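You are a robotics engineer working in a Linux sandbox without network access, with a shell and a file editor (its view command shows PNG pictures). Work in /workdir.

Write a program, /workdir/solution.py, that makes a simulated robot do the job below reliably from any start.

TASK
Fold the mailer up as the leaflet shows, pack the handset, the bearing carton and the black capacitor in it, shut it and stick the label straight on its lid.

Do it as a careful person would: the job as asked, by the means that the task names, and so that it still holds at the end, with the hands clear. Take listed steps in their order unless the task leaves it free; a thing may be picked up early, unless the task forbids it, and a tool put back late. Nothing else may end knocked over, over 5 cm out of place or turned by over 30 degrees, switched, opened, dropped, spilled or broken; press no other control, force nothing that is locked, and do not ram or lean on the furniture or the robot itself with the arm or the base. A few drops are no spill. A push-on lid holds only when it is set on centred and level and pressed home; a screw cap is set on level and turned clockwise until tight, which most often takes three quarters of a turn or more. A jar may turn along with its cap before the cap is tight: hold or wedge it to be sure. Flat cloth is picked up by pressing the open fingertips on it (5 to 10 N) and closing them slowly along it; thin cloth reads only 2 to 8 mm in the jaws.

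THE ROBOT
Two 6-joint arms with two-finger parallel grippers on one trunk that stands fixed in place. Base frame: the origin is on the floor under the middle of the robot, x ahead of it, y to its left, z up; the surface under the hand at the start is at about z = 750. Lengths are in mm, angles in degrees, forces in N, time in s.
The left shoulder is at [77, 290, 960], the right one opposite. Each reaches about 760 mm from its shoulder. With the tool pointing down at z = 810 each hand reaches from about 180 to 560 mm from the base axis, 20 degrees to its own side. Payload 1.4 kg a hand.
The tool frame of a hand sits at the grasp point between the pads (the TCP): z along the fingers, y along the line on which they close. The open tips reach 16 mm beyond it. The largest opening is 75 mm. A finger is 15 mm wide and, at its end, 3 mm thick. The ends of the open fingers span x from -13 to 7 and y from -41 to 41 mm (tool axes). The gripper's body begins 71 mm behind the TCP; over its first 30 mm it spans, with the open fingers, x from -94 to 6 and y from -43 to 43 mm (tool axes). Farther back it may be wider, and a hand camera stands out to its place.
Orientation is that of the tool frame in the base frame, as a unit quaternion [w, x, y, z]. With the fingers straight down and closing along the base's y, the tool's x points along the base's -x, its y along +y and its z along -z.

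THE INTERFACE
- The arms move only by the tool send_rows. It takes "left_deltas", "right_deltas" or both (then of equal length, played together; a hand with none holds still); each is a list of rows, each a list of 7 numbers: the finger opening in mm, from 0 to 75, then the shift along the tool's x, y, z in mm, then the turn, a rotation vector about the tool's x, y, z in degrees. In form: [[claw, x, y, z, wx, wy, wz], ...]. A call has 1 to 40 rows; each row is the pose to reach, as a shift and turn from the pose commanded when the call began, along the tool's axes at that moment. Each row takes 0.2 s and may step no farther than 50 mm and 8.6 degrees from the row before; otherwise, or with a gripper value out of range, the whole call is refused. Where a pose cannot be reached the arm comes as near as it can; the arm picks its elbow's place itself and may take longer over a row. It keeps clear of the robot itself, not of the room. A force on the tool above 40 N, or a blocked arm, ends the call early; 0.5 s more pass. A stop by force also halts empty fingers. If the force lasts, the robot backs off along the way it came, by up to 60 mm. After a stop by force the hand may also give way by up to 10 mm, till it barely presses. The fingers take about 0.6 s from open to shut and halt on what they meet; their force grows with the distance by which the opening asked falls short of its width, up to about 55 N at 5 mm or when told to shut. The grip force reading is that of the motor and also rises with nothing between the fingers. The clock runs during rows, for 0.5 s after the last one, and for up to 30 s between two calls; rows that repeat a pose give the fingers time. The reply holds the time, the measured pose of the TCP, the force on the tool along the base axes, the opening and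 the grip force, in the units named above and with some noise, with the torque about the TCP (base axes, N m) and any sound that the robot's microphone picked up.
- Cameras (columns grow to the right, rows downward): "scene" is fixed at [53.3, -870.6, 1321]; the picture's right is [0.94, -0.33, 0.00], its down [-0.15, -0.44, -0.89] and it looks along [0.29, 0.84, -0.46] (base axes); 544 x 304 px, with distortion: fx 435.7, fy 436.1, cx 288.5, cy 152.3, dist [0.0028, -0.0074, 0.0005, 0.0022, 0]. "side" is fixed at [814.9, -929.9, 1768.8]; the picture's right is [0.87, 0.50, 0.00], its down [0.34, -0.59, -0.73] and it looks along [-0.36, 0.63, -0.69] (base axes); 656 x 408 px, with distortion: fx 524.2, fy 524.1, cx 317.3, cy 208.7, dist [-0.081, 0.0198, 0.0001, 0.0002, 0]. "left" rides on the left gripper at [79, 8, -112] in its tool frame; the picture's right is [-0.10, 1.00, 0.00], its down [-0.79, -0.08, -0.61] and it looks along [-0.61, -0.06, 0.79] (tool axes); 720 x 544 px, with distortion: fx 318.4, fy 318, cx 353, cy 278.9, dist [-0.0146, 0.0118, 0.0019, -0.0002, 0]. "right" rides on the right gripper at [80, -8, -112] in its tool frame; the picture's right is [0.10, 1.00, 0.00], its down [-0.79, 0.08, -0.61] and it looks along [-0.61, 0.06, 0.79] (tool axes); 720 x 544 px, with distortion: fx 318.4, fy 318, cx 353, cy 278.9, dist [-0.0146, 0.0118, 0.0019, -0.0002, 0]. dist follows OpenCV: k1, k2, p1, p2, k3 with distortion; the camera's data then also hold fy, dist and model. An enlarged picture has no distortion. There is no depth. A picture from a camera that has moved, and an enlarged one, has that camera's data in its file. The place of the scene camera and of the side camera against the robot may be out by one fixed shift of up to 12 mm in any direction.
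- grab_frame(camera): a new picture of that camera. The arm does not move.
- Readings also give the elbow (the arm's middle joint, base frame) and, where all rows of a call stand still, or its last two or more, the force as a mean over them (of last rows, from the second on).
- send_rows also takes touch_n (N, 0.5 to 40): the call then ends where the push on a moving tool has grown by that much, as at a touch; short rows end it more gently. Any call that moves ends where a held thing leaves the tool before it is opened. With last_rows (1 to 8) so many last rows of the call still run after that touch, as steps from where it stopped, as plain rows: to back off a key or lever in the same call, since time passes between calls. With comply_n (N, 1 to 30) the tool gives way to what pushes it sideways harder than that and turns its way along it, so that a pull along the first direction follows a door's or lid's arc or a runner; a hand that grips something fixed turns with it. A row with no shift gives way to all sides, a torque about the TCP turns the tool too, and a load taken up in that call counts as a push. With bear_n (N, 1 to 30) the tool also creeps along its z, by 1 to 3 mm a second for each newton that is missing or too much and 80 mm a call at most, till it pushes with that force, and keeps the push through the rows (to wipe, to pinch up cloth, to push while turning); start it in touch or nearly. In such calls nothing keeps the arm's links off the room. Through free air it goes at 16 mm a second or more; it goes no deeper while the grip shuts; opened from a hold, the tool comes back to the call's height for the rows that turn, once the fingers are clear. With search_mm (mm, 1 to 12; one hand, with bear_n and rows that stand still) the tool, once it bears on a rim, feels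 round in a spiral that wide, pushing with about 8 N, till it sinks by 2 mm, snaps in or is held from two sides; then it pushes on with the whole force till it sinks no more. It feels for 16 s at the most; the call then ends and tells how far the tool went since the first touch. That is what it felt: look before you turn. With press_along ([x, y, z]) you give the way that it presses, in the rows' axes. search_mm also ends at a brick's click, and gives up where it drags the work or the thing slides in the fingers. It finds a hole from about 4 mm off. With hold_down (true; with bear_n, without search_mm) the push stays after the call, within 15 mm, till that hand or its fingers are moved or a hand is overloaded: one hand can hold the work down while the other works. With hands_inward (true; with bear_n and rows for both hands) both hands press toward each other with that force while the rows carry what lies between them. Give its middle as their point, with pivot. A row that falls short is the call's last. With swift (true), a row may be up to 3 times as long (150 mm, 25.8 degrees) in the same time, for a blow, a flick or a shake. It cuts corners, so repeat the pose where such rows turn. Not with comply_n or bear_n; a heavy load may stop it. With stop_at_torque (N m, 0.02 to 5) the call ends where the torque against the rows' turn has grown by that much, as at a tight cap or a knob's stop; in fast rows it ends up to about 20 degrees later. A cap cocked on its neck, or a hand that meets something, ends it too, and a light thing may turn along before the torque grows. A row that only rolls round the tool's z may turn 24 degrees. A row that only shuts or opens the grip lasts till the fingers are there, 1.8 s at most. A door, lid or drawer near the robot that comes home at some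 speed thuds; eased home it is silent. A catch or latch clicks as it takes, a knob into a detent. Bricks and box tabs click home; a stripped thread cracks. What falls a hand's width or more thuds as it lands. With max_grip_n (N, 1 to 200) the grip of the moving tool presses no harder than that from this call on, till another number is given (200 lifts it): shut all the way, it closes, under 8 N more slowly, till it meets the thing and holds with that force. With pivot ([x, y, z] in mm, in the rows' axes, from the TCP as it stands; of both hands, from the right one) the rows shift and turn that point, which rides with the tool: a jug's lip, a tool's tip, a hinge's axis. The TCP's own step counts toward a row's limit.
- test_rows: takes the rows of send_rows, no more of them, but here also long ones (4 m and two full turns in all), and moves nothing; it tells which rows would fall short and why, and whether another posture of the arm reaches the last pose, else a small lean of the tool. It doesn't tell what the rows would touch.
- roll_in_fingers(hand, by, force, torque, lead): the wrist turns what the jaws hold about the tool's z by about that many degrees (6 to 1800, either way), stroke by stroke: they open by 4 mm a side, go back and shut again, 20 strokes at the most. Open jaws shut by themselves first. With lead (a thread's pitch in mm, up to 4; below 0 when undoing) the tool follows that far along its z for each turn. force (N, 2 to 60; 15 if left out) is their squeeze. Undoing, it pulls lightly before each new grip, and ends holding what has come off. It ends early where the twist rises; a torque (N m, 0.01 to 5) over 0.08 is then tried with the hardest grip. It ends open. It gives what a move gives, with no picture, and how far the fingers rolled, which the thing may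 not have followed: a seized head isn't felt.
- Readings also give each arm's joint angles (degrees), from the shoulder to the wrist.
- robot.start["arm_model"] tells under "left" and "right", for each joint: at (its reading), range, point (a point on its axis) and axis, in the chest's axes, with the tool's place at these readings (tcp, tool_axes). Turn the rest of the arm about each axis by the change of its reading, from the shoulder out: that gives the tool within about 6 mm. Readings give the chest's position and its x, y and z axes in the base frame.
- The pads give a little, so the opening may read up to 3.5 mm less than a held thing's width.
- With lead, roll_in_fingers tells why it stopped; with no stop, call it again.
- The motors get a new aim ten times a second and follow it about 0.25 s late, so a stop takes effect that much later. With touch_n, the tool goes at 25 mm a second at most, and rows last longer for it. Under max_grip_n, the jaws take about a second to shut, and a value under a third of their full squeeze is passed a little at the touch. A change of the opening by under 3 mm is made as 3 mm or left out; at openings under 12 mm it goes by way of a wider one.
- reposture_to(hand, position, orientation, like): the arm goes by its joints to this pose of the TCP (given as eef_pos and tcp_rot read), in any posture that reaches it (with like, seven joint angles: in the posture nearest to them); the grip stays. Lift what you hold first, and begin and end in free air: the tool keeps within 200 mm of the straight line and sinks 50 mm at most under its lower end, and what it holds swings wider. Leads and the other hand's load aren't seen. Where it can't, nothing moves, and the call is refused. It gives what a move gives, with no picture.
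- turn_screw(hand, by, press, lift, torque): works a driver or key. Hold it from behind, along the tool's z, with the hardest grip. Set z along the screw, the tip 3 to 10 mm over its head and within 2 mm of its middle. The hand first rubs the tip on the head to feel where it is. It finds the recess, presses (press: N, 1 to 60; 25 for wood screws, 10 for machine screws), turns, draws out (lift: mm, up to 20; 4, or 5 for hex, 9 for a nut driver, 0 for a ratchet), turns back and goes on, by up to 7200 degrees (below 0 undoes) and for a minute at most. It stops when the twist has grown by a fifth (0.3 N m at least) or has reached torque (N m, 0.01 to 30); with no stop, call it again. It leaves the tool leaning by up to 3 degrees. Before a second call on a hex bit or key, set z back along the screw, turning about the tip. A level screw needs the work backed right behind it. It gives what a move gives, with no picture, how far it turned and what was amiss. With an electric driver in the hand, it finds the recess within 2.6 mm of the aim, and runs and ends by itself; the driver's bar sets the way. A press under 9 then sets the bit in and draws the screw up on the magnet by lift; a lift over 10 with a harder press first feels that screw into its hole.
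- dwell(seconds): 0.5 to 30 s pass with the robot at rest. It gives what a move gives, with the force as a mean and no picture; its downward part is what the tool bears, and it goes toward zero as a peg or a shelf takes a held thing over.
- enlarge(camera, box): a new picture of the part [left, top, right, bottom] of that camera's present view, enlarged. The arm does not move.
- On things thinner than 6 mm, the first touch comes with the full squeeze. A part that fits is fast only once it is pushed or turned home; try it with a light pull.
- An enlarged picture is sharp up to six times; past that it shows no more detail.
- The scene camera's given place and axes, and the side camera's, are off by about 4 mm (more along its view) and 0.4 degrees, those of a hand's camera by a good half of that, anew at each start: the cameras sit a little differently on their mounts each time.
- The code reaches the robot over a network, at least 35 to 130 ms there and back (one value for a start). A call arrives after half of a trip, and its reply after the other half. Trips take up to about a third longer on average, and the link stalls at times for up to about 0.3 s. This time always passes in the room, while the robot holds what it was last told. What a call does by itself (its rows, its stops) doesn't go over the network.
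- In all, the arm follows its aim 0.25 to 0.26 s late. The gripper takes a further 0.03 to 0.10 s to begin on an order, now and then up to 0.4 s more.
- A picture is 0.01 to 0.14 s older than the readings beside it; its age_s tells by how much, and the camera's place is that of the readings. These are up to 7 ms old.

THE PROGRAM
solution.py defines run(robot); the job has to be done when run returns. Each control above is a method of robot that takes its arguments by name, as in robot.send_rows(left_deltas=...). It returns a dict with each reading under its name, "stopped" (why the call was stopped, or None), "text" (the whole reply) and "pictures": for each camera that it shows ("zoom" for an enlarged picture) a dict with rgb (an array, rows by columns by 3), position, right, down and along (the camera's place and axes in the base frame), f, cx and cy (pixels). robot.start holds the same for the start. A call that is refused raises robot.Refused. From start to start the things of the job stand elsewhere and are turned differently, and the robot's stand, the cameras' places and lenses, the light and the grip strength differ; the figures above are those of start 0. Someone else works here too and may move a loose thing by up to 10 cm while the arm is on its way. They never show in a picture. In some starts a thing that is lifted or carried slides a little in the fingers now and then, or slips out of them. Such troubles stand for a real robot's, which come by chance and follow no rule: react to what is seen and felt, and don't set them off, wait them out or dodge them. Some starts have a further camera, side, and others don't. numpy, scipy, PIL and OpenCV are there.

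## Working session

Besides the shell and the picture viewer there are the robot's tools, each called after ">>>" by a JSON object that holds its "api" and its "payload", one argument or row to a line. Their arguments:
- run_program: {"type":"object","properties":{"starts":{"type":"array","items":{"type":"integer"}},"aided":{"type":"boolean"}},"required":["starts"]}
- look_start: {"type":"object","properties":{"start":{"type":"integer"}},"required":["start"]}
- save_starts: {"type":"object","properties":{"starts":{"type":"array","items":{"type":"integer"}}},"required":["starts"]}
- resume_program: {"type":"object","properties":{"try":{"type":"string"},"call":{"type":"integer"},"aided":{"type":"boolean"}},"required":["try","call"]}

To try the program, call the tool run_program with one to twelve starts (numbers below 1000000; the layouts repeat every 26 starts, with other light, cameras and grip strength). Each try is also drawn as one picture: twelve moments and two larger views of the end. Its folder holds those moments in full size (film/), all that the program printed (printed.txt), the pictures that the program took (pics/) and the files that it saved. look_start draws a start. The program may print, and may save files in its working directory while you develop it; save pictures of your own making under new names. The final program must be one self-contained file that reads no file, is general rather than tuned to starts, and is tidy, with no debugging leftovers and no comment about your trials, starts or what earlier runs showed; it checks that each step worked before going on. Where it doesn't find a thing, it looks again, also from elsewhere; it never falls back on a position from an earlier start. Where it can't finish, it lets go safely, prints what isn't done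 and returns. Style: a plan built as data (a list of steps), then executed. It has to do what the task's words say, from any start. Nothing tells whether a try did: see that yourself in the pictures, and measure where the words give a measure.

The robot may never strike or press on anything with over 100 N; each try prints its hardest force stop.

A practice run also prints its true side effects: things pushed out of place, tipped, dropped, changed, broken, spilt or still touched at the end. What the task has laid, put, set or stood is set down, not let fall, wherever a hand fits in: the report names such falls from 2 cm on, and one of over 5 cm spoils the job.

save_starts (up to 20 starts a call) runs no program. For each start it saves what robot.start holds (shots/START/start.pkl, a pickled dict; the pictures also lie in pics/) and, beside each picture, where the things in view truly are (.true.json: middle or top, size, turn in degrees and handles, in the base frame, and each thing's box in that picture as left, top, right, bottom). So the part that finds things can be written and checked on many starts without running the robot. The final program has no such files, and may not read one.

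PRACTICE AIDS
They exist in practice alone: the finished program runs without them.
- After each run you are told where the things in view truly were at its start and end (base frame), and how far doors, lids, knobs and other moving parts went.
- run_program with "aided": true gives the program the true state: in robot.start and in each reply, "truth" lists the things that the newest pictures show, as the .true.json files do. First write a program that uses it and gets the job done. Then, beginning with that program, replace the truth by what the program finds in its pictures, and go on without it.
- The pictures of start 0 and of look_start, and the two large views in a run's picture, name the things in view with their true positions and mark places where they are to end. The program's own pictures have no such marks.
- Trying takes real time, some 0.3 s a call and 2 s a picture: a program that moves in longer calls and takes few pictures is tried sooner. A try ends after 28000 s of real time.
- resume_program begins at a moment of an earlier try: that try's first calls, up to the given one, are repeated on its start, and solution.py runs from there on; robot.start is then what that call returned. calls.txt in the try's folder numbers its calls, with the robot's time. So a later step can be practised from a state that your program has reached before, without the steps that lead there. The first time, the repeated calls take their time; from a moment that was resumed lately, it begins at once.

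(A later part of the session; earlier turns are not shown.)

```bash
cd /workdir && cat exp/e23.py exp/e24.py exp/lablib.py && cat dev/harness.py
```

```text
Y = -35
def tab(pitch, heading, flip, y=Y):
    return about((-16.7, 0, 0), ry(pitch)) @ at((-35, y, 0), rz(heading) @ [[0, 0, 1], [flip, 0, 0], [0, flip, 0]])
H, F = 30, 1
def chk(cell, T):
    q = cell.arms['right'].readings_for(T); assert joint_margin(q) > 1, q
    return T
def take(cell):
    A = cell.label @ tab(40, H, F)
    cell.travel('right', chk(cell, pose((-30, 0, -12)) @ A), 30)
    cell.settle('right', 2, 1)
    cell.glide('right', [pose((0, 0, -10)) @ A, A], speed=40)
    cell.grip('right', 0, 25, 1.0)
    lab(cell, 'shut', ('side',), off=(15, 0, -10))
    insist(cell, 'right', pose((12, 0, 45)) @ A, ZERO, 25)
    lab(cell, 'peeled', ('side',), off=(35, 20, -10))
    insist(cell, 'right', pose((0, 0, 80)) @ A, ZERO, 60)
    lab(cell, 'hang', ('side', 'right'), off=(35, 20, -30))
    P = label_place(cell); print('place', P[:3, 3], yaw_of(P))
    cell.label = None
    cell.travel('left', cell.vantage('left', P[:3, 3], 280, heading=cell.mailer.yaw() - 90, lean=50))
    cell.glide('right', [chk(cell, raised(P, 80) @ tab(40, H, F))], ZERO, 100)
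    cell.settle('right')
    lab(cell, 'over', ('left', 'side', 'right'), off=(35, 20, -40))
def lay(cell):
    P = label_place(cell); B = P @ tab(40, H, F)
    for a in (50, 40, 30, 20, 10, 2):
        d = P[:3, :3] @ (66.7 * (1 - np.cos(np.radians(min(a, 40)))), 0, 66.7 * np.sin(np.radians(a)))
        insist(cell, 'right', pose(d) @ B, ZERO, 30, wait=0.2)
        lab(cell, 'a%d' % a, ('left',), off=(35, 20, -20))
    cell.wait(2)
    insist(cell, 'right', pose((0, 8, 2)) @ B, ZERO, 30, wait=0.2)
    lab(cell, 'side8', ('left', 'side'), off=(35, 20, -20)); report(cell)
PLAN[37:] = [('x', None), ('take', take), ('lay', lay)]
_pl=peel_label
def pl(cell):
    cell.arms['left'].adrift=True; _pl(cell)
PLAN[38]=('peel',pl)
_rep=report
def report(cell,tag=''):
    _rep(cell,tag); W=cell.to_world; M=inv(cell.mailer.floor)
    for t in cell.robot.truth or []:
        if t['name']=='label': print('      label(m)',apply(M@W,t['centre']),'yaw %.0f'%wrap(t['yaw']+yaw_of(W)-cell.mailer.yaw()),t['tilt'],t.get('foot_top_z'),{k:v for k,v in t.items() if k not in('name','centre','yaw','tilt','foot_top_z','box','size')})

def zoom(cell, cam, point, half, name):
    if cam in HANDS:
        p = cell.robot.grab_frame(camera=cam)['pictures'][cam]
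        u = View(p, cell.arms[cam].camera()).project(np.array([point]))[0]
        u = np.clip(u, (half, half*.75), np.subtract((720,544), (half, half*.75))).astype(int)
        im = p['rgb'][u[1]-int(half*.75):u[1]+int(half*.75), u[0]-half:u[0]+half]
    else:
        v = View(cell.fixed[cam]); u = v.project(np.array([point]))[0]; size=v.size
        u = np.clip(u, (half, half*.75), np.subtract(size, (half, half*.75)))
        box = [float(x) for x in (u[0]-half, u[1]-half*.75, u[0]+half, u[1]+half*.75)]
        im = cell.robot.enlarge(camera=cam, box=box)['pictures']['zoom']['rgb']
    cv2.imwrite('z%04d_%s.png' % (cell.robot.n, name), im[:, :, ::-1])
def lab(cell, tag, cams=('left', 'side'), off=(30, 10, -10), hand='right'):
    p = cell.arms[hand].tip() + off
    for c in cams:
        zoom(cell, c, p, {'left': 130, 'right': 200, 'scene': 75, 'side': 60}[c], tag)
    W = cell.to_world; s = '  %-8s' % tag
    for t in cell.robot.truth:
        if 'label' in t['name']: s += ' %s %s y%.0f t%s %s|' % (t['name'][-6:], apply(W, t['centre']), t['yaw'] + yaw_of(W), t['tilt'], t.get('foot_top_z'))
    a = cell.arms[hand]; print(s, 'tip', a.tip(), 'miss', cell.miss(hand), a.force, a.width)


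# ======== dev harness
import pickle, time, traceback, glob, os
np.set_printoptions(precision=1, suppress=True, linewidth=220)
class Spy:
    def __init__(s, robot, n=0):
        s._r=robot; s.start=robot.start; s.Refused=robot.Refused; s.n=n; s.truth=robot.start.get('truth'); s.clock=0; s.pic=None; s.log=[]
    def __getattr__(s, name):
        f=getattr(s._r,name)
        def call(**k):
            r=f(**k); s.n+=1
            if r.get('truth') is not None: s.truth=r['truth']
            s.clock=r.get('clock',s.clock)
            if r.get('pictures'): s.pic=list(r['pictures'].values())[0]
            for key in r:
                if 'sound' in key or 'heard' in key: print('   SOUND',s.n,key,r[key])
            if name=='send_rows':
                t=r['text'].split('clock')[0].strip()
                if t or r['stopped']: print('   TEXT',s.n,r['stopped'],t[:400])
                for l in r['text'].split('\n'):
                    if 'out of reach' in l or 'leant' in l: print('   REACH',s.n,l[:220])
                s.log.append((s.n,{a:b for a,b in r.items() if a not in('pictures',)}))
            return r
        return call
def state_of(cell):
    d=dict(cell.__dict__); d.pop('robot'); d['arms']={h:dict(a.__dict__) for h,a in cell.arms.items()}
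    d['mailer']=None if cell.mailer is None else (cell.mailer.floor,cell.mailer.angles); return d
def restore(cell,d):
    d=dict(d); arms={}; d.setdefault('clicks',0); d.setdefault('done',set())
    for h,a in d['arms'].items(): arms[h]=Arm(h); arms[h].__dict__.update(a)
    d['arms']=arms; d['mailer']=d['mailer'] and Mailer(*d['mailer']); cell.__dict__.update(d)
TNAME={'front wall':'front','back wall':'back','lid':'lid','tuck flap':'tuck'}
def true_state(cell):
    fl=None; ang={}
    for t in cell.robot.truth or []:
        n=t['name']
        if n=='mailer': fl=(np.array(t['centre']),t['yaw']+90,t['tilt'])
        elif n.startswith('mailer ') and 'now' in t:
            k=n[7:]; k=TNAME.get(k,k).replace(' outer wall',' outer').replace(' inner wall',' inner').replace(' wall top',' top').replace(' lid wing',' wing'); ang[k]=t['now']
    return fl,ang
def short(n): return ''.join(w[0] for w in n.split()).upper() if ' ' in n else n
def report(cell,tag=''):
    m=cell.mailer; fl,ang=true_state(cell); s='   [%d t%.0f %s]'%(cell.robot.n,cell.robot.clock,tag)
    if m is not None:
        s+=' M %s yaw %.1f'%(m.floor[:3,3],m.yaw())
        if fl is not None:
            W=getattr(cell,'to_world',np.eye(4)); s+=' (true %s %.0f tilt %s)'%(apply(W,fl[0]),wrap(fl[1]+yaw_of(W)),fl[2])
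        s+=' '+' '.join('%s %.0f/%s'%(short(n),m.angles.get(n,-999),'%.0f'%ang[n] if n in ang else '?') for n in list(CREASES)+[k for k in ang if k not in CREASES] if (abs(m.angles.get(n,9))>2.5 or abs(ang.get(n,0))>2.5) and not (m.angles['left inner']>45 and m.angles['right inner']>45 and not cell.items.get('handset',np.eye(4))[2,3]<762.5 and n.split()[-1] in ('ear','outer','top','inner')))
    print(s)
def tipinfo(cell,h,tag=''):
    a=cell.arms[h]; print('   [%d %s] %s tip(m) %s miss %s F %s w %.1f'%(cell.robot.n,tag,h[0],apply(inv(cell.mailer.floor),a.tip()),cell.miss(h),a.force,a.width))
_view=Cell.view
def spy_view(cell,camera):
    v=_view(cell,camera)
    if isinstance(cell.robot,Spy):
        st=state_of(cell); st.pop('fixed')
        pickle.dump(dict(pic=cell.robot.pic,camera=v.camera,clear=np.packbits(v.clear),name=camera,state=st,truth=cell.robot.truth),open('v%04d.pkl'%cell.robot.n,'wb'))
    return v
Cell.view=spy_view
def snap(cell,tag='',cams=('scene','side')):
    for c in cams:
        if c in HANDS or c in cell.fixed: cell.view(c)
    report(cell,tag)
def run(robot):
    k0=0
    if RESUME:
        run_,k0=RESUME; ck=pickle.load(open(glob.glob('/workdir/runs/%s_*/ck%02d.pkl'%(run_,k0))[0],'rb'))
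        cell=Cell.__new__(Cell); restore(cell,ck['state']); cell.robot=Spy(robot,ck['n'])
    else: cell=Cell(Spy(robot))
    for k,(what,action,*args) in list(enumerate(PLAN))[k0:STOP]:
        t=time.time(); c=time.process_time(); print('== %d %s (call %d)'%(k,what,cell.robot.n))
        try: action(cell,*args)
        except Exception as e:
            print('FAILED',repr(e)); print(''.join(traceback.format_exc().splitlines(True)[-9:-1:2]))
            try: snap(cell,'fail',('scene','side','left','right'))
            except Exception as e: print(repr(e))
            break
        finally: pickle.dump(cell.robot.log,open('log.pkl','wb'))
        if action is calibrate_arms:
            fl,_=true_state(cell)
            if fl is not None: cell.to_world=cell.mailer.floor@inv(lying(fl[0][0],fl[0][1],fl[1]))
        report(cell,'real %.0f cpu %.0f'%(time.time()-t,time.process_time()-c))
        pickle.dump(dict(state=state_of(cell),n=cell.robot.n),open('ck%02d.pkl'%(k+1),'wb'))
```

```bash
cd /workdir && wc -c sol/*.py && cat sol/50_cell.py
```

```text
  4316 sol/10_geometry.py
  8442 sol/20_arm.py
  5277 sol/30_mailer.py
 17620 sol/40_vision.py
 18428 sol/50_cell.py
  5296 sol/60_survey.py
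 10605 sol/70_skills.py
 22076 sol/80_fold.py
  3427 sol/82_pack.py
  6141 sol/84_shut.py
  5140 sol/86_label.py
  1900 sol/90_plan.py
108668 total
# ---------------------------------------------------------------------------- moving and looking

SHELF = block_cloud((120, 172), (-430, 430), (812, 858), 16)
MAST = np.array([30.0, 0.0])
SIGHT = unit((-0.35, 0, 0.94))      # the hand camera's clear line of sight, in the tool frame
FLAT_ON_BOARD = (8, 8, 0.3, 0.2, 0.2, 3)


class Cell:
    """The robot, and what it knows of the things before it."""

    def __init__(self, robot):
        self.robot = robot
        self.arms = {hand: Arm(hand) for hand in HANDS}
        self.mailer = None
        self.items = {}
        self.label = None
        self.edge = None
        self.unseen = block_cloud((200, 700), (-600, 500), (LABEL_Z, LABEL_Z), 25)
        self.fixed = {name: picture for name, picture in robot.start['pictures'].items() if name not in HANDS}
        self.corrections = {}
        self.clicks = 0
        self.note(robot.start)
        for hand, arm in self.arms.items():
            arm.command, arm.goal = read_pose(robot.start, hand), arm.joints
            arm.mount = inv(arm.command) @ camera_pose(robot.start['pictures'][hand])

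    def note(self, reply):
        self.clicks += str(reply.get('heard')).count('click')
        for hand, arm in self.arms.items():
            if hand + '_eef_pos' in reply:
                arm.joints = inverse(hand, read_pose(reply, hand))
                arm.width = reply[hand + '_gripper_width']
                arm.force = np.array(reply[hand + '_ft_force'])
        return reply

    # -- room

    def obstacles(self, hand, mailer=None, without=()):
        """Points on everything that this hand must keep clear of."""
        clouds = [(mailer or self.mailer).cloud(without), self.unseen]
        if 'other hand' not in without:
            clouds.append(self.arms[OTHER[hand]].cloud())
        for name, T in self.items.items():
            if name not in without:
                length, width, height = ITEMS[name][0]
                clouds.append(apply(T, block_cloud((-length / 2, length / 2), (-width / 2, width / 2), (0, height), 9)))
        if self.label is not None:
            clouds.append(apply(self.label, block_cloud(*FEEDER, 12)))
            if 'label' not in without:
                clouds.append(apply(self.label, block_cloud((-50, 50), (-50, 50), (0, 0), 10)))
        return np.vstack(clouds)

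    def room(self, hand, q, points, opening=None, touching=False):
        """How far a hand is from the points, the board and the robot's stand, up to 30 mm.

        A hand that is to touch something is granted the more, the nearer to its fingertips.
        """
        arm = self.arms[hand]
        frames, shape = arm.frames(q), arm.shape(opening)
        reach = (arm.opening if opening is None else opening) / 2

        def grant(local):
            away = np.linalg.norm(np.c_[local[:, 0] - TIP[0], abs(local[:, 1]) - reach, local[:, 2] - TIP[2]], axis=1)
            return (14 - 0.3 * away).clip(0, None) if touching else 0

        def distance(tool, cloud):
            local = apply(inv(tool), cloud)
            local = local[((local > shape.bounds[0]) & (local < shape.bounds[1])).all(1)]
            return (shape.distances(local) + grant(local)).min(initial=30)

        vertices = apply(frames[-1], shape.vertices)
        spheres = link_spheres(frames)
        high = points[points[:, 2] > spheres[:, 2].min() - 70]
        rooms = [distance(frames[-1], points),
                 (vertices[:, 2] - BOARD_Z + grant(shape.vertices)).min(),
                 np.linalg.norm(high[:, None] - spheres, axis=2).min(initial=70) - 40]
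        if vertices[:, 0].min() < 215:
            rooms += [distance(frames[-1], SHELF), distance(forward(hand, q), SHELF),
                      np.linalg.norm(vertices[:, :2] - MAST, axis=1).min() - 70,
                      np.linalg.norm(spheres[:, :2] - MAST, axis=1).min() - 110]
        if self.edge is not None:
            rooms.append((self.edge + BOARD_DEPTH + 0.4 * (vertices[:, 2] - BOARD_Z) - vertices[:, 0]).min())
        return min(rooms)

    def cost(self, hand, T, points, opening, apart):
        """What speaks against a working pose: little room, little reach, and a wrist near the other one."""
        arm, other = self.arms[hand], self.arms[OTHER[hand]]
        q = arm.readings_for(T)
        margin = joint_margin(q)
        room = self.room(hand, q, points, opening, touching=True) if margin > 3 else 0
        if room <= 3:
            return np.inf
        between = np.linalg.norm(apply(T, WRIST) - apply(other.target(), WRIST)) if apart else np.inf
        return max(0, 16 - room) ** 2 / 6 + max(0, 14 - margin) ** 2 / 10 + max(0, 220 - between) ** 2 / 400 + SIGN[hand] * T[1, 2]

    def refusal(self, hand, poses, forces):
        """The number of the first of these poses that the robot would not go to, or None."""
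        arm = self.arms[hand]
        path = [arm.readings_for(T) + arm.lead_for(T, force) for T, force in zip(poses, forces)]
        path = [*np.linspace(arm.goal, path[0], 6)[1:-1], *path]
        rows = [arm.row_to(forward(hand, within_range(q)), arm.opening) for q in path]
        short = re.search(r'short: row ([\d, ]+)', self.robot.test_rows(**{hand + '_deltas': rows})['text'])
        numbers = [int(n) - 5 for n in short[1].split(',')] if short else []
        return min((n for n in numbers if n >= 0), default=None)

    def choose(self, hand, options, place, scenes, opening=0, change=None, penalties=0.0, forces=None, steady=2):
        """The tool poses, one for each scene of obstacles, that leave most room and reach.

        place(option, k) gives an option's pose in scene k, or None. The same option serves throughout,
        unless change gives the costs of going from one to another after the steady first ones. With the
        forces that the fingertips will push with, the robot is asked whether it can do so beside the other arm.
        """
        stay = np.where(np.eye(len(options)), 0, np.inf)
        costs = np.array(np.broadcast_to(penalties, (len(scenes), len(options))), float)
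        poses = {}
        for _ in range(25):
            total, choices = np.zeros(len(options)), []
            for k, (points, jaws) in enumerate(zip(scenes, np.broadcast_to(opening, len(scenes)))):
                ways = total[:, None] + (stay if change is None or k < steady else change)
                choices.append(ways.argmin(0))
                total = ways.min(0)
                for i in np.flatnonzero(np.isfinite(total + costs[k])):
                    if (k, i) not in poses:
                        T = poses[k, i] = place(options[i], k)
                        costs[k, i] += np.inf if T is None else self.cost(hand, T, points, jaws, forces is not None)
                total += costs[k]
            if not np.isfinite(total.min()):
                break
            picks = [total.argmin()]
            for choice in choices[:0:-1]:
                picks.insert(0, choice[picks[0]])
            chosen = [poses[pick] for pick in enumerate(picks)]
            refused = None if forces is None else self.refusal(hand, chosen, np.broadcast_to(forces, (len(scenes), 3)))
            if refused is None:
                return chosen
            for (k, i), T in poses.items():
                if k == refused and T is not None and np.linalg.norm(apply(T, WRIST) - apply(chosen[k], WRIST)) < 30:
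                    costs[k, i] = np.inf
        raise Trouble(f'the {hand} hand has no room for its work')

    def route(self, hand, goal, points, wanted=12):
        """A path of joint readings from where the arm was sent last to a goal, round the obstacles."""
        arm = self.arms[hand]
        start = arm.goal
        room = lambda q: self.room(hand, q, points)
        ends = [(apply(arm.tool(q), TIP), min(wanted, room(q) - 1)) for q in (start, goal)]

        def free(a, b):
            count = int(max(abs(b - a) * (1, 1, 0.8, 0.6, 0.4, 0.25)) / 1.2) + 1
            for k in sorted(range(1, count + 1), key=lambda k: -(k & -k)):
                q = a + (b - a) * k / count
                tip = apply(arm.tool(q), TIP)
                if room(q) < min([wanted] + [least + 0.1 * np.linalg.norm(tip - end) for end, least in ends]):
                    return False
            return True

        if free(start, goal):
            return [goal]
        random = np.random.default_rng(0)
        trees = [[[start]], [[goal]]]
        for attempt in range(500):
            grown, facing = trees[attempt % 2], trees[1 - attempt % 2]
            branch = grown[random.integers(len(grown)) if attempt > 20 else 0]
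            T = arm.tool(branch[-1])
            outward = unit(UP - T[:3, 2] + (0, 0.4 * SIGN[hand], 0))
            shift = outward * random.uniform(20, 110) + random.normal(0, 15 + attempt / 8, 3)
            q = arm.readings_for(pose(shift) @ T @ pose(rotation=turn(random.normal(0, 4 + attempt / 20, 3))))
            if joint_margin(q) > 3 and free(branch[-1], q):
                grown.append(branch + [q])
                for far in sorted(facing, key=lambda path: len(path) * 20 + abs(path[-1] - q).sum())[:3]:
                    if free(q, far[-1]):
                        path = grown[-1] + far[::-1]
                        return (path[::-1] if attempt % 2 else path)[1:]
        raise Trouble(f'the {hand} hand finds no way to {np.round(arm.tool(goal)[:3, 3])}')

    # -- motion

    def commands_for(self, hand, path, speed):
        """The poses to command along a path of (joint readings, lead), and the time at each."""
        arm = self.arms[hand]
        poses = [arm.command]
        for point in path:
            length, angle = gap(forward(hand, arm.goal), forward(hand, point[0]))
            for q, lead in np.linspace((arm.goal, arm.lead), point, int(max(length / 12, angle / 3)) + 2)[1:]:
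                arm.heading = np.where(abs(q - arm.goal) > 0.05, np.sign(q - arm.goal), arm.heading)
                arm.goal, arm.lead = q, lead
                poses.append(forward(hand, within_range(q + lead + 0.7 * FRICTION * arm.heading)))
        gaps = np.array([gap(a, b) for a, b in zip(poses, poses[1:])])
        return poses, np.r_[0, np.cumsum(np.maximum(gaps[:, 0] / speed, gaps[:, 1] / min(speed / 2, 40)) + 1e-6)]

    def drive(self, paths, speed=60, wait=0, opening=None, **options):
        """Send hands together along paths of joint readings, at a speed in mm/s; the jaws go evenly to an opening."""
        commands = {hand: self.commands_for(hand, path, speed) for hand, path in paths.items()}
        strides = np.ones(int(np.ceil(max(clock[-1] for _, clock in commands.values()) / 0.2)) + (speed > 80))
        strides[[0, -1]] = 0.5 if speed > 80 else 1
        progress = np.r_[np.cumsum(strides) / strides.sum(), np.ones(round(wait / 0.2))]
        rows, jaws, count = {}, {}, len(progress)
        for hand, (poses, clock) in commands.items():
            places = np.interp(progress * clock[-1], clock, np.arange(len(poses)))
            rows[hand] = [blend(poses[k], poses[k + 1], p - k) for p in places for k in [min(int(p), len(poses) - 2)]]
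            arm = self.arms[hand]
            jaws[hand] = np.interp(progress, (0, 1), (arm.opening, arm.opening if opening is None else opening))
            arm.opening = jaws[hand][-1]
        first = 0
        while first < count:
            last = min([count, first + 40] + [k for hand, poses in rows.items() for k in range(first, count)
                                              if gap(self.arms[hand].command, poses[k])[1] > 165])
            deltas = {hand + '_deltas': list(map(self.arms[hand].row_to, poses[first:last], jaws[hand][first:last]))
                      for hand, poses in rows.items()}
            verdict = self.robot.test_rows(**deltas)['text']
            if 'every row' not in verdict:
                for hand in rows:
                    arm = self.arms[hand]
                    arm.goal = inverse(hand, arm.command) - arm.lead
                raise Trouble('a move is out of reach: ' + verdict[:300])
            reply = self.note(self.robot.send_rows(**deltas, **options))
            for hand, poses in rows.items():
                self.arms[hand].command = poses[last - 1]
                self.arms[hand].adrift |= f'{hand} hand out of reach' in reply['text']
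            first = last
            if reply['stopped']:
                for hand, arm in self.arms.items():
                    arm.command, arm.goal, arm.lead = read_pose(reply, hand), arm.joints, np.zeros(6)
                raise (Slip if 'held thing' in reply['stopped'] else Trouble)(reply['stopped'])
        return reply

    def path_through(self, hand, poses, forces=None):
        """Straight lines through true poses; the command leads by what makes the fingertips push with the forces."""
        arm = self.arms[hand]
        path, last, lead = [], arm.target(), arm.lead
        for k, T in enumerate(poses):
            before = lead
            if forces is not None:
                lead = arm.lead_for(T, np.broadcast_to(forces, (len(poses), 3))[k])
            length, angle = gap(last, T)
            shares = np.linspace(0, 1, int(max(length / 15, angle / 5)) + 2)[1:]
            path += [(arm.readings_for(blend(last, T, share)), before + share * (lead - before)) for share in shares]
            last = T
        return path

    def glide(self, hand, poses, forces=None, speed=60, wait=0, **options):
        return self.drive({hand: self.path_through(hand, poses, forces)}, speed, wait, **options)

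    def wait(self, seconds):
        self.note(self.robot.dwell(seconds=seconds))

    def miss(self, hand):
        """From where the fingertips are to where they were sent."""
        arm = self.arms[hand]
        return apply(arm.target(), TIP) - arm.tip()

    def settle(self, hand, within=1.0, tries=2):
        """Command beyond the goal by what the soft joints fall short."""
        arm = self.arms[hand]
        for _ in range(tries):
            miss = np.linalg.norm(self.miss(hand))
            if miss < within:
                break
            if miss > 16:
                raise Trouble(f'the {hand} hand is held up by something')
            self.drive({hand: [(arm.goal, arm.lead + arm.goal - arm.joints)]})

    def push_force(self, hand, direction):
        """The force along a direction that it takes to make up what the fingertips fall short."""
        torques = joint_torques(hand, self.arms[hand].goal, direction)
        return self.miss(hand) @ direction / (1000 * (torques ** 2 / STIFFNESS).sum())

    def grip(self, hand, opening, force=200, wait=0.6):
        arm = self.arms[hand]
        arm.opening = opening
        self.drive({hand: [(arm.goal, arm.lead)]}, wait=wait, max_grip_n=force)
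        return arm.width

    def travel(self, hand, T, opening=None, speed=200, without=()):
        """Go through free air to a pose; the fingers take their opening on the way."""
        arm = self.arms[hand]
        final = arm.opening if opening is None else opening
        arm.opening = max(arm.opening, final)
        try:
            path = self.route(hand, arm.readings_for(T), self.obstacles(hand, without=without))
        finally:
            arm.opening = final
        self.drive({hand: [(q, np.zeros(6)) for q in path]}, speed)
        if arm.adrift:
            arm.command, arm.adrift = forward(hand, arm.joints + FRICTION * arm.heading), False
            self.drive({hand: [(arm.goal, arm.lead)]})

    # -- sight

    def view(self, camera):
        """A new picture with the arms left out of it; a fixed camera is enlarged on the mailer."""
        if camera in HANDS:
            picture = self.note(self.robot.grab_frame(camera=camera))['pictures'][camera]
            view = View(picture, self.arms[camera].camera())
        else:
            whole = View(self.fixed[camera])
            pixels = whole.project(self.mailer.cloud())
            half = whole.size * min(0.5, ((np.ptp(pixels, axis=0) / 2 + 22) / whole.size).max())
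            middle = ((pixels.min(0) + pixels.max(0)) / 2).clip(half, whole.size - half)
            box = [float(v) for v in (*(middle - half), *(middle + half))]
            picture = self.note(self.robot.enlarge(camera=camera, box=box))['pictures']['zoom']
            view = View(picture, self.corrections.get(camera, np.eye(4)) @ camera_pose(picture), (1.0, 0.08))
        for hand, arm in self.arms.items():
            frames = arm.frames(arm.joints)
            view.hide([apply(frames[-1], part) for part in arm.shape(arm.width).parts])
            if hand != camera:
                joints = [F[:3, 3] for F in frames[:5]] + [link_spheres(frames)[0]]
                ball = corners((-36, 36), (-36, 36), (-36, 36))
                view.hide([np.vstack([ball + a, ball + b]) for a, b in zip(joints[1:], joints[2:])])
        return view

    def vantage(self, hand, target, distance=260, heading=None, lean=20, mailer=None, beside=NOTHING):
        """The nearest pose from which a hand's camera looks at a target, leaning about so."""
        arm = self.arms[hand]
        points = np.vstack([self.obstacles(hand, mailer), beside])
        wish = aim(-40 * SIGN[hand] if heading is None else heading, lean, 0)[:, 2]
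        options = []
        for h, l, s in product(range(-180, 180, 30), (0, 15, 30, 45, 60), range(-180, 180, 30)):
            R = aim(h, l, s)
            off = np.degrees(np.arccos(min(1, R @ SIGHT @ wish)))
            if off < 35 and (l or not h):
                for far in (distance, distance + 50):
                    q = arm.readings_for(at(target - far * R @ SIGHT, R, arm.mount[:3, 3]))
                    options.append((2 * off + 0.4 * (far - distance) + 0.5 * abs(q - arm.goal).max(), q))
        for _, q in sorted(options, key=lambda option: option[0]):
            if joint_margin(q) > 4 and self.room(hand, q, points) > 22:
                return arm.tool(q)
        raise Trouble(f'the {hand} hand cannot look at {np.round(target)}')

    def look(self, cameras, angle_doubt=None, floor_doubt=FLAT_ON_BOARD):
        """Measure the mailer anew; angle_doubt names the creases that may have moved."""
        views = [self.view(camera) for camera in (*cameras, *self.corrections)]
        self.mailer, left, share = track_mailer(views, self.mailer, floor_doubt, angle_doubt or {})
        if share < 0.4:
            raise Trouble('the mailer is not where it should be')
        return left
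```

```bash
cd /workdir && cat sol/70_skills.py && cat sol/60_survey.py
```

```text
# ---------------------------------------------------------------------------- what a hand can do

FINGER_ENDS = corners((-7.6, 5), (-3, 3), (16,))
PINCH_FORCE = 25
PIN_FORCE = 16
SWEEP_LEANS = (15, 30, 45, 57)
CREASE_STIFFNESS = {'front': 5.6, 'back': 5.6, 'lid': 5.2, 'tuck': 4.0, 'wing': 3.0, 'ear': 0.7}    # N mm per degree


def leaning(cell, leans, step=30):
    """All ways to hold the tool at these leans, square to the mailer."""
    return [aim(cell.mailer.yaw() + heading, lean, spin) for lean in leans for heading in (range(0, 360, step) if lean else (0,))
            for spin in range(0, 360, step)]


def swivel_costs(rotations, most=35):
    rotations = np.array(rotations)
    apart = np.degrees(np.arccos(((np.einsum('aij,bij->ab', rotations, rotations) - 1) / 2).clip(-1, 1)))
    return np.where(apart <= most, 0.2 * apart, np.inf)


def standing(point, rotation, normal=UP):
    """The pose in which the shut fingertips just touch a surface at a point."""
    T = at(point, rotation)
    return pose(-normal * ((apply(T, FINGER_ENDS) - point) @ normal).min()) @ T


def backed(T, distance):
    return T @ pose((0, 0, -distance))


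def raised(T, height):
    return pose(height * UP) @ T


def swept_by(cell, hand, poses, opening=0):
    """Points on a hand in all of these poses."""
    arm = cell.arms[hand]
    return thinned(np.vstack([arm.cloud(arm.readings_for(T), opening) for T in poses]))


def watch(cell, hand, height=30):
    """Stand back to the hand's own side, its camera on the mailer."""
    target = cell.mailer.point('floor', 10, 30 * SIGN[hand], height)
    cell.travel(hand, cell.vantage(hand, target, 310, heading=cell.mailer.yaw() - 60 * SIGN[hand], lean=36 + height / 5))


def come_down(cell, hand, T, force, height=25):
    """Set the shut fingertips down at a pose and press with a force."""
    cell.travel(hand, raised(T, height), 0)
    cell.glide(hand, [raised(T, 4)])
    cell.settle(hand, 2, 1)
    cell.glide(hand, [T, T], [ZERO, -force * UP], 40, wait=0.2)
    if cell.miss(hand)[2] > 6:
        raise Trouble(f'the {hand} hand finds nothing to press on')


def lift_off(cell, hand, height=25):
    T = cell.arms[hand].target()
    cell.glide(hand, [T, raised(T, height)], ZERO, 70)


def pin_pose(cell, hand, points, states=(), leans=(0, 15, 30, 42), toward=UP, without=(), beside=NOTHING):
    """How to press on one of these points, clear of the states to come; the hand would lie toward a direction."""
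    later = thinned(np.vstack([beside] + [cell.obstacles(hand, state, without) for state in (cell.mailer, *states)]))
    options = list(product(points, leaning(cell, leans, 15)))
    place = lambda option, k: raised(standing(*option), 25 * k)
    penalties = np.array([10 * (1 + R[:, 2] @ unit(toward)) for _, R in options])
    penalties += np.repeat(range(len(points)), len(options) // len(points))
    return cell.choose(hand, options, place, [later, cell.obstacles(hand, without=without)], penalties=penalties)[0]


def pinch_poses(cell, hand, panel, spot, states, headings, bends=None, flips=(1, -1), opening=0, without=(), through=()):
    """How to hold a panel by its faces at a spot in each state; the jaws may turn it to any of the bends.

    With an opening, two poses come first: before and around the panel as it is now.
    through names further panels that lie between the fingers.
    """
    options = list(product(headings, flips, bends or [cell.mailer.angles[panel]]))
    grips = [pose((*spot, 0), rz(heading) @ [[0, 0, 1], [flip, 0, 0], [0, flip, 0]]) for heading, flip, _ in options]
    first = 2 * (opening > 0)
    states = [states[0]] * first + list(states)
    scenes = [cell.obstacles(hand, state, without + (panel, *through) * (k >= first)) for k, state in enumerate(states)]
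    place = lambda i, k: backed(states[k].folded({panel: options[i][2]}).poses[panel] @ grips[i], 45 * (k < first - 1))
    change = [[0.2 * abs(a[2] - b[2]) if a[:2] == b[:2] and abs(a[2] - b[2]) < 21 else np.inf for a in options] for b in options]
    return cell.choose(hand, range(len(options)), place, scenes, [opening] * first + [5] * (len(states) - first),
                       np.array(change), np.array([abs(bend - cell.mailer.angles[panel]) / 20 for _, _, bend in options]))


def pinch(cell, hand, grip, opening=30):
    cell.travel(hand, backed(grip, 45), opening)
    cell.glide(hand, [grip])
    cell.settle(hand, 2, 1)
    cell.grip(hand, 0, PINCH_FORCE, 1.2)


def holding(cell, hand, panel, measured=False):
    """Gives, for a state of the mailer, the pose of the hand that holds this panel."""
    arm = cell.arms[hand]
    grip = inv(cell.mailer.poses[panel]) @ (arm.tool() if measured else arm.target())
    return lambda state: state.poses[panel] @ grip


def let_go(cell, hand, opening=30, distance=45):
    cell.grip(hand, opening)
    cell.glide(hand, [backed(cell.arms[hand].target(), distance)], ZERO, 90)


def push_through(cell, hand, poses, forces, corrections=2, speed=60):
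    """Follow poses against the expected forces, then mend the last force till the last pose is reached."""
    cell.glide(hand, poses, forces, speed)
    force, direction = np.linalg.norm(forces[-1]), unit(forces[-1])
    for _ in range(corrections):
        force = float(np.clip(force + cell.push_force(hand, direction), 0, 22))
        cell.glide(hand, poses[-1:], force * direction, speed)
    return force


def insist(cell, hand, T, force, speed, **options):
    """Go on to a pose though what is between the fingers gives way."""
    for _ in range(5):
        with suppress(Slip):
            return cell.glide(hand, [T], force, speed, **options)
    raise Trouble(f'the {hand} hand does not get on')


def sprung_back(angle):
    """Where a crease comes to rest after it was held at an angle."""
    return max(0.0, 0.7 * (angle - 24))


def overfold(angle):
    return angle / 0.7 + 24


@lru_cache(maxsize=None)
def finger_cloud():
    """Points along the edges of the shut fingers."""
    edges = [(x, s * thick, 16 - height) for height, width, thick in FINGER for x in (5, 5 - width) for s in (1, -1)]
    return np.vstack([spaced(a, b, 4) for a, b in zip(edges, edges[4:])])


def behind(mailer, panel, spot, rotation):
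    """The shut fingers, their tips under a spot, just touching a panel's outer face; the tips' gap; the lever of the touch."""
    frame, (_, point, axis, outline) = mailer.poses[panel], PANELS[panel]
    T = at(mailer.point(panel, *spot), rotation)
    fingers = apply(inv(frame) @ T, finger_cloud())
    fingers = fingers[inside(outline, fingers)]
    depth = fingers[:, 2].max()
    touch = fingers[fingers[:, 2] > depth - 1].mean(0) * (1, 1, 0)
    return pose(-(depth + CARD / 2) * frame[:3, 2]) @ T, depth, np.linalg.norm(np.cross(touch - point, axis))


def sweep_poses(cell, hand, panel, spot, states, forces, leans=SWEEP_LEANS, ending=None, beside=NOTHING):
    """How to come in behind a panel and push it through the states: two poses of approach, then one for each."""
    rotations = leaning(cell, leans)
    states = [states[0], states[0], *states]
    scenes = [np.vstack([cell.obstacles(hand, state, (panel,) * (k > 1)), beside]) for k, state in enumerate(states)]
    touches = [[behind(state, panel, spot, R) for R in rotations] for state in states[2:]]
    touches = touches[:1] * 2 + touches
    depths, levers = np.array([[touch[1:] for touch in row] for row in touches]).transpose(2, 0, 1)

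    def place(i, k):
        T = touches[k][i][0]
        return T if k > 1 else backed(pose(-8 * states[k].poses[panel][:3, 2]) @ T, 40 * (k == 0))

    penalties = np.where(depths < 32, depths / 2 + (0.85 * lever_of(panel, spot) - levers).clip(0, None) ** 2 / 8, np.inf)
    if ending is not None:
        penalties[-1] += swivel_costs([ending, *rotations])[0, 1:]
    return cell.choose(hand, range(len(rotations)), place, scenes, change=swivel_costs(rotations), penalties=penalties,
                       forces=[ZERO, ZERO, *forces], steady=3)


def stages(mailer, crease, end, step=20):
    """The states on the way to a crease's angle."""
    return [mailer.folded({crease: angle}) for angle in spaced(mailer.angles[crease], end, step)]


def crease_moment(crease, angle, rest):
    """The moment in N mm that holds a crease at an angle, if it would rest at another."""
    return CREASE_STIFFNESS[crease.split()[-1]] * (angle - max(rest, sprung_back(angle)))


def lever_of(panel, spot):
    _, point, axis, _ = PANELS[panel]
    return np.linalg.norm(np.cross((*spot, 0) - point, axis))


def push_forces(states, panel, spot):
    """The forces with which a fingertip pushes a panel; it lifts as little as its friction allows."""
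    forces = []
    for state in states:
        normal = state.poses[panel][:3, 2]
        way = unit(normal * (1, 1, 0.4 if normal[2] > 0 else 1))
        moment = crease_moment(panel, state.angles[panel], states[0].angles[panel])
        forces.append(way / (way @ normal) * moment / lever_of(panel, spot))
    return np.array(forces)


def sweep(cell, hand, panel, spot, end, rest, hold=4, yielding=None, leans=SWEEP_LEANS):
    """Push a panel over to an angle, hold it there and let it spring back to about its rest.

    yielding gives the angles to which other creases give way in the second half of the push.
    """
    start = cell.mailer.angles
    states = [state.folded({crease: np.interp(state.angles[panel], (60, 130), (start[crease], angle))
                            for crease, angle in (yielding or {}).items()}) for state in stages(cell.mailer, panel, end)]
    forces = push_forces(states, panel, spot)
    poses = sweep_poses(cell, hand, panel, spot, states, forces, leans)
    cell.travel(hand, poses[0], 0)
    cell.glide(hand, poses[1:3])
    half = (len(states) + 1) // 2
    cell.glide(hand, poses[3:half + 2], forces[1:half])
    ways = forces[half - 1:] / np.linalg.norm(forces[half - 1:], axis=1)[:, None]
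    tipinfo(cell, hand, 'half %.1f' % cell.push_force(hand, ways[0]))
    forces[half - 1:] += ways * np.clip(cell.push_force(hand, ways[0]) - 1, 0, 6)
    f = push_through(cell, hand, poses[half + 1:], forces[half - 1:])
    cell.mailer = states[-1]
    snap(cell, 'force %.1f of %.1f' % (f, np.linalg.norm(forces[-1])), ('side', OTHER[hand])); tipinfo(cell, 'left'); tipinfo(cell, 'right')
    cell.wait(hold)
    back = [T for T, state in zip(poses[1:], [cell.mailer.folded({panel: states[0].angles[panel] - 12}), *states])
            if state.angles[panel] > rest - 38][::-1]
    cell.glide(hand, back[1:] + [backed(back[-1], 40)], ZERO, 90)
    cell.mailer = cell.mailer.folded({panel: rest})
# ---------------------------------------------------------------------------- getting to know the place

STATIONS = 7


def park(cell, hand):
    """Take a hand out of the way, to its own side."""
    s = SIGN[hand]
    cell.travel(hand, at((330, 400 * s, 950), aim(0, 10, 0)))


def find_mailer(cell):
    """Find the flat blank roughly, in the first pictures or else from above the board."""
    views = [View(picture) for picture in cell.robot.start['pictures'].values()]
    cell.mailer = Mailer(lying(450, 0, 0))
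    for hand in (*HANDS, None):
        floor = find_blank(views, range(-180, 180, 4))
        if floor is not None:
            cell.mailer = Mailer(floor)
            return
        if hand:
            cell.travel(hand, cell.vantage(hand, np.array([450, 150 * SIGN[hand], BOARD_Z]), 330))
            views = [cell.view(hand)]
    raise Trouble('the blank is not to be seen')


def calibration_poses(cell, hand):
    """Poses that show the blank from as many different postures as can be."""
    arm, points = cell.arms[hand], cell.obstacles(hand)
    random = np.random.default_rng(1)
    options = []
    for _ in range(3000):
        R = aim(random.uniform(-180, 180), random.uniform(0, 50), random.uniform(-180, 180))
        target = cell.mailer.point('floor', *random.uniform((-20, -70), (130, 70)))
        q = arm.readings_for(at(target - random.uniform(270, 340) * R @ SIGHT, R, arm.mount[:3, 3]))
        if (R @ SIGHT)[2] < -0.72 and joint_margin(q) > 8 and cell.room(hand, q, points) > 25:
            options.append(q)
            if len(options) == 90:
                break
    chosen = [arm.goal]
    while options and len(chosen) <= STATIONS:
        novelty = [min(np.linalg.norm((q - p) * (1, 1, 1, 1, 1, 0.5)) for p in chosen) for q in options]
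        chosen.append(options.pop(np.argmax(novelty)))
    return [arm.tool(q) for q in sorted(chosen[1:], key=lambda q: q[5])]


def calibrate_arms(cell):
    """Learn each arm's errors from how its camera sees the flat blank."""
    sightings, shifts = [], {}
    for hand in ('right', 'left'):
        park(cell, hand)
    for hand, arm in cell.arms.items():
        views = []
        for T in calibration_poses(cell, hand):
            cell.travel(hand, T, 75)
            view = cell.view(hand)
            view.doubt = (25, 5)
            views.append(view)
            floor = find_blank([view], cell.mailer.yaw() + np.arange(-12, 13, 3))
            if floor is not None:
                seen, _, share = fit_mailer([view], Mailer(floor), np.full(6, 1e-3), {}, (30, 20, 12, 8, 5, 3, 3))
                if share > 0.6:
                    sightings.append((hand, arm.joints, inv(seen.floor) @ view.camera))
        if sum(sighting[0] == hand for sighting in sightings) < 4:
            raise Trouble(f'the {hand} camera sees too little of the blank')
        shifts[hand] = fingertip_shift(views, arm)
        park(cell, hand)
    floor, misfit = calibrate(cell.arms, sightings, shifts, cell.mailer.floor)
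    if misfit > 1.5:
        raise Trouble('the pictures of the blank do not agree')
    cell.mailer = Mailer(floor)
    for camera in cell.fixed:
        view = cell.view(camera)
        given, view.doubt = view.camera, (14, 0.6)
        if fit_mailer([view], cell.mailer, np.full(6, 1e-3), {}, (45, 30, 20, 12, 8, 5, 3, 3))[2] > 0.6:
            cell.corrections[camera] = view.camera @ inv(given)


def views_from_above(cell, hand, spots):
    """One more picture each time, from above the next spot."""
    views = []
    for x, y in spots:
        with suppress(Trouble):
            cell.travel(hand, cell.vantage(hand, np.array([x, y, BOARD_Z]), 310, heading=0, lean=15))
            views.append(cell.view(hand))
            yield views


def on_board(cell):
    return lambda x, y: cell.edge - 10 < x < cell.edge + BOARD_DEPTH


def spot_item(cell, name, views, allowed, z=BOARD_Z):
    size, colour = ITEMS[name]
    T, match = find_block(views, colour, size, z, allowed)
    if match > 0.4:
        cell.items[name] = T
    return match > 0.4


def find_items(cell):
    """Find the board's near edge and the three items."""
    x, y = cell.mailer.point('back', 83, 0)[:2]
    for views in views_from_above(cell, 'left', np.add((x, y), [(-120, 300), (-20, 380), (-20, 200), (-150, 450), (-150, 100)])):
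        cell.edge = cell.edge or find_board_edge(views, y + 150)
        if cell.edge and len(views) > 1 and all([spot_item(cell, name, views, on_board(cell)) for name in ITEMS]):
            return park(cell, 'left')
    raise Trouble('not all items are to be seen')


def spot_label(cell, views):
    label, match = find_block(views, 'white', (LABEL, LABEL, 0), LABEL_Z, on_board(cell))
    if match > 0.4:
        cell.label = pose(label[:3, 3], rz(wrap(yaw_of(label), 90)))
    return match > 0.4


def find_label(cell):
    near = cell.mailer.point('back', 83, 0) + (-60, -320, 0) if cell.label is None else cell.label[:3, 3]
    for views in views_from_above(cell, 'right', near[:2] + [(0, 0), (-70, 70), (-40, -100), (60, 120)]):
        if len(views) > 1 and spot_label(cell, views):
            cell.unseen = NOTHING
            return
    raise Trouble('the label is not to be seen')


def survey(cell):
    find_items(cell)
    find_label(cell)
    park(cell, 'right')
```

```bash
cd /workdir && for r in 061 062 063; do echo "=== $r"; cut -c1-260 runs/${r}_*/printed.txt | head -50; done; cat exp/e22.py
```

```text
=== 061
== 38 take (call 895)
   [901 ] r tip(m) [ -84.8 -341.2   71.1] miss [ 4.7 -0.1  1.8] F [ 0.3 -0.1  2. ] w 30.0
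  around   label [ 470.7 -312.1  843. ] y-90 t0 [836.0, 850.0]| feeder [ 503.7 -312.1  799. ] y-90 t0 [762.0, 837.0]| tip [ 444.6 -278.5  852.3] miss [-3.2  0.7 -3.6] [ 2.2 -1.1 -0.8] 30.0
  shut     label [ 471.7 -311.1  848. ] y-91 t0 [836.0, 860.0]| feeder [ 504.7 -311.1  799. ] y-91 t0 [762.0, 837.0]| tip [ 441.6 -277.1  850.2] miss [-0.2 -0.7 -1.6] [-2.4 -0.5  0.4] 0.2
  p40_0_10 label [ 471.7 -312.1  853. ] y-91 t16 [836.0, 869.0]| feeder [ 504.7 -311.1  799. ] y-91 t0 [762.0, 837.0]| tip [ 441.5 -278.2  859.1] miss [-0.1  0.4 -0.4] [ 0.6 -1.  -1.7] 0.2
  p40_4_20 label [ 471.7 -313.1  855. ] y-91 t24 [836.0, 873.0]| feeder [ 504.7 -311.1  799. ] y-91 t0 [762.0, 837.0]| tip [ 441.7 -279.2  863.8] miss [3.7 1.4 4.9] [ 0.  -0.3 -2.6] 0.2
  p40_10_32 label [ 477.7 -316.1  862. ] y-92 t27 [837.0, 888.0]| feeder [ 504.7 -311.1  799. ] y-91 t0 [762.0, 837.0]| tip [ 449.6 -280.2  878.4] miss [1.8 2.4 2.3] [ 0.7 -0.8 -0.7] 0.2
  end      label [ 477.7 -316.1  862. ] y-92 t27 [837.0, 888.0]| feeder [ 504.7 -311.1  799. ] y-91 t0 [762.0, 837.0]| tip [ 449.6 -280.2  878.4] miss [1.8 2.4 2.3] [ 0.7 -0.8 -0.7] 0.2
   [927 t895 real 54 cpu 0] M [403.9  73.9 762.4] yaw 13.0 front 89/89 back 91/91 lid 92/91 tuck 90/? LW 94/? RW 92/92
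=== 062
== 38 take (call 895)
  shut     label [ 470.7 -312.1  848. ] y-90 t0 [836.0, 860.0]| feeder [ 503.7 -312.1  799. ] y-90 t0 [762.0, 837.0]| tip [ 444.7 -346.8  848.2] miss [-3.7 -2.   0.5] [-0.1  0.2  0.6] 0.2
  peeled   label [ 475.7 -314.1  870. ] y-88 t41 [837.0, 904.0]| feeder [ 503.7 -312.1  799. ] y-90 t0 [762.0, 837.0]| tip [ 453.8 -348.1  892.3] miss [-0.8 -0.7  1.4] [ 1.7 -1.8 -0.9] 0.2
  hang     label [ 456.7 -313.   902. ] y-84 t55 [859.0, 944.0]| feeder [ 503.7 -312.1  799. ] y-90 t0 [762.0, 837.0]| tip [ 440.4 -348.1  928.3] miss [ 0.6 -0.6  0.4] [ 0.5  1.5 -1.3] 0.2
place [408.3  55.1 822.7] 12.961328038186222
  over     label [396.8  52.  889. ] y-71 t54 [847.0, 932.0]| feeder [ 503.7 -312.1  799. ] y-90 t0 [762.0, 837.0]| tip [387.2  14.9 913.7] miss [-1.  -0.8  0.7] [-2.1 -1.3 -0.4] 0.2
   [924 t895 real 59 cpu 0] M [403.9  73.9 762.4] yaw 13.0 front 89/89 back 91/91 lid 92/91 tuck 90/99 LW 94/94 RW 92/92
== 39 lay (call 924)
  a50      label [409.8  57.  863. ] y-74 t47 [826.0, 900.0]| feeder [ 503.7 -312.1  799. ] y-90 t0 [762.0, 837.0]| tip [399.1  17.8 883.9] miss [ 2.2 -0.3  1.5] [-2.1  0.1  0.9] 0.2
  a40      label [412.8  58.  858. ] y-74 t38 [826.0, 889.0]| feeder [ 503.7 -312.1  799. ] y-90 t0 [762.0, 837.0]| tip [400.1  17.2 875.6] miss [1.3 0.4 1.7] [0.4 0.4 0.4] 0.2
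  a30      label [408.8  55.  853. ] y-75 t29 [826.0, 880.0]| feeder [ 503.7 -312.1  799. ] y-90 t0 [762.0, 837.0]| tip [393.1  15.4 866.1] miss [1.7 0.7 1.6] [-0.7 -0.4  0.6] 0.2
  a20      label [406.8  53.  848. ] y-76 t21 [826.0, 870.0]| feeder [ 503.7 -312.1  799. ] y-90 t0 [762.0, 837.0]| tip [389.2  13.7 856. ] miss [0.9 1.3 1.1] [ 0.1 -0.3  0.7] 0.2
  a10      label [404.8  54.  841. ] y-77 t10 [826.0, 857.0]| feeder [ 503.7 -312.1  799. ] y-90 t0 [762.0, 837.0]| tip [386.4  13.8 843.2] miss [0.7 0.4 2.7] [ 0.7 -0.4  1.4] 0.2
  a2       label [404.8  53.  837. ] y-77 t0 [826.0, 849.0]| feeder [ 503.7 -312.1  799. ] y-90 t0 [762.0, 837.0]| tip [386.1  13.4 835.4] miss [0.1 0.7 1.3] [-1.3 -1.   2.2] 0.2
  side8    label [407.8  61.  838. ] y-77 t2 [826.0, 850.0]| feeder [ 503.7 -312.1  799. ] y-90 t0 [762.0, 837.0]| tip [388.1  21.  836.5] miss [-2.   1.1 -0.1] [-1.6 -1.8  1.1] 0.2
   [947 t910 ] M [403.9  73.9 762.4] yaw 13.0 (true [406.8  81.  763. ] 13 tilt 0) front 89/89 back 91/91 lid 92/87 tuck 90/99 LW 94/94 RW 92/92
   [947 t910 real 64 cpu 0] M [403.9  73.9 762.4] yaw 13.0 (true [406.8  81.  763. ] 13 tilt 0) front 89/89 back 91/91 lid 92/87 tuck 90/99 LW 94/94 RW 92/92
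=== 063
== 38 peel (call 895)
   [920 t889 real 42 cpu 1] M [402.9  73.1 762.7] yaw 13.0 front 89/89 back 91/91 lid 91/91 tuck 90/99 LW 94/94 RW 92/92
      label(m) [ -59.1 -383.3  102. ] yaw -108 10 [843.0, 882.0] {}
== 39 lay the label (call 920)
   label [ 34.7 -35.3 -35.   20.6   5.2] 0.026336158
FAILED Trouble('the label is not in the fingers')
  File "solution.py", line 2359, in run
         ~~~~~~^^^^^^^^^^^^
    cell.label_grip, slope = measure_label(cell)
  File "solution.py", line 2208, in measure_label

   [931 t897 fail] M [402.9  73.1 762.7] yaw 13.0 front 89/89 back 91/91 lid 91/91 tuck 90/99 LW 94/94 RW 92/92
      label(m) [ 23.1 -72.9 103. ] yaw -141 54 [813.0, 918.0] {}
Y = 36
def grip_at(cell, pitch):
    return cell.label @ about((-16.7, 0, 0), ry(pitch)) @ at((-35, Y, 0), np.array([[0, 0, 1], [1, 0, 0], [0, 1, 0.]]))
def take(cell):
    L = cell.label[:3, 3]; R = ry(40) @ [[0, 0, 1], [1, 0, 0], [0, 1, 0]]
    G = at(L + (-37, Y, -3), R)
    cell.travel('right', pose((-32, 0, 0)) @ G, 30)
    cell.travel('left', cell.vantage('left', cell.label[:3, 3] + (-20, 0, 20), 330, heading=-90, lean=70))
    tipinfo(cell, 'right'); cell.settle('right'); cell.glide('right', [G, grip_at(cell, 40)], speed=40); cell.settle('right')
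    lab(cell, 'around', ('left',), off=(15, 0, -10))
    cell.grip('right', 0, 7, 1.6)
    lab(cell, 'shut', ('left',), off=(15, 0, -10))
    cell.grip('right', 0, 25, 0.4)
    def free():
        c = {t['name']: np.array(t['centre']) for t in cell.robot.truth}
        return abs(c['label feeder'][0] - c['label'][0] - 33) > 4
    for p, dx, dz in ((40, 0, 10), (40, 4, 20), (40, 10, 32), (40, 18, 45), (55, 0, 0), (55, 10, 22), (70, 0, 0), (70, 16, 20), (70, 30, 30)):
        insist(cell, 'right', pose((dx, 0, dz)) @ grip_at(cell, p), ZERO, 40, wait=0.2)
        lab(cell, 'p%d_%d_%d' % (p, dx, dz), ('left',), off=(15, 0, -10))
        if free(): break
    lab(cell, 'end', ('side',))
PLAN[37:] = [('x', None), ('take', take)]
```

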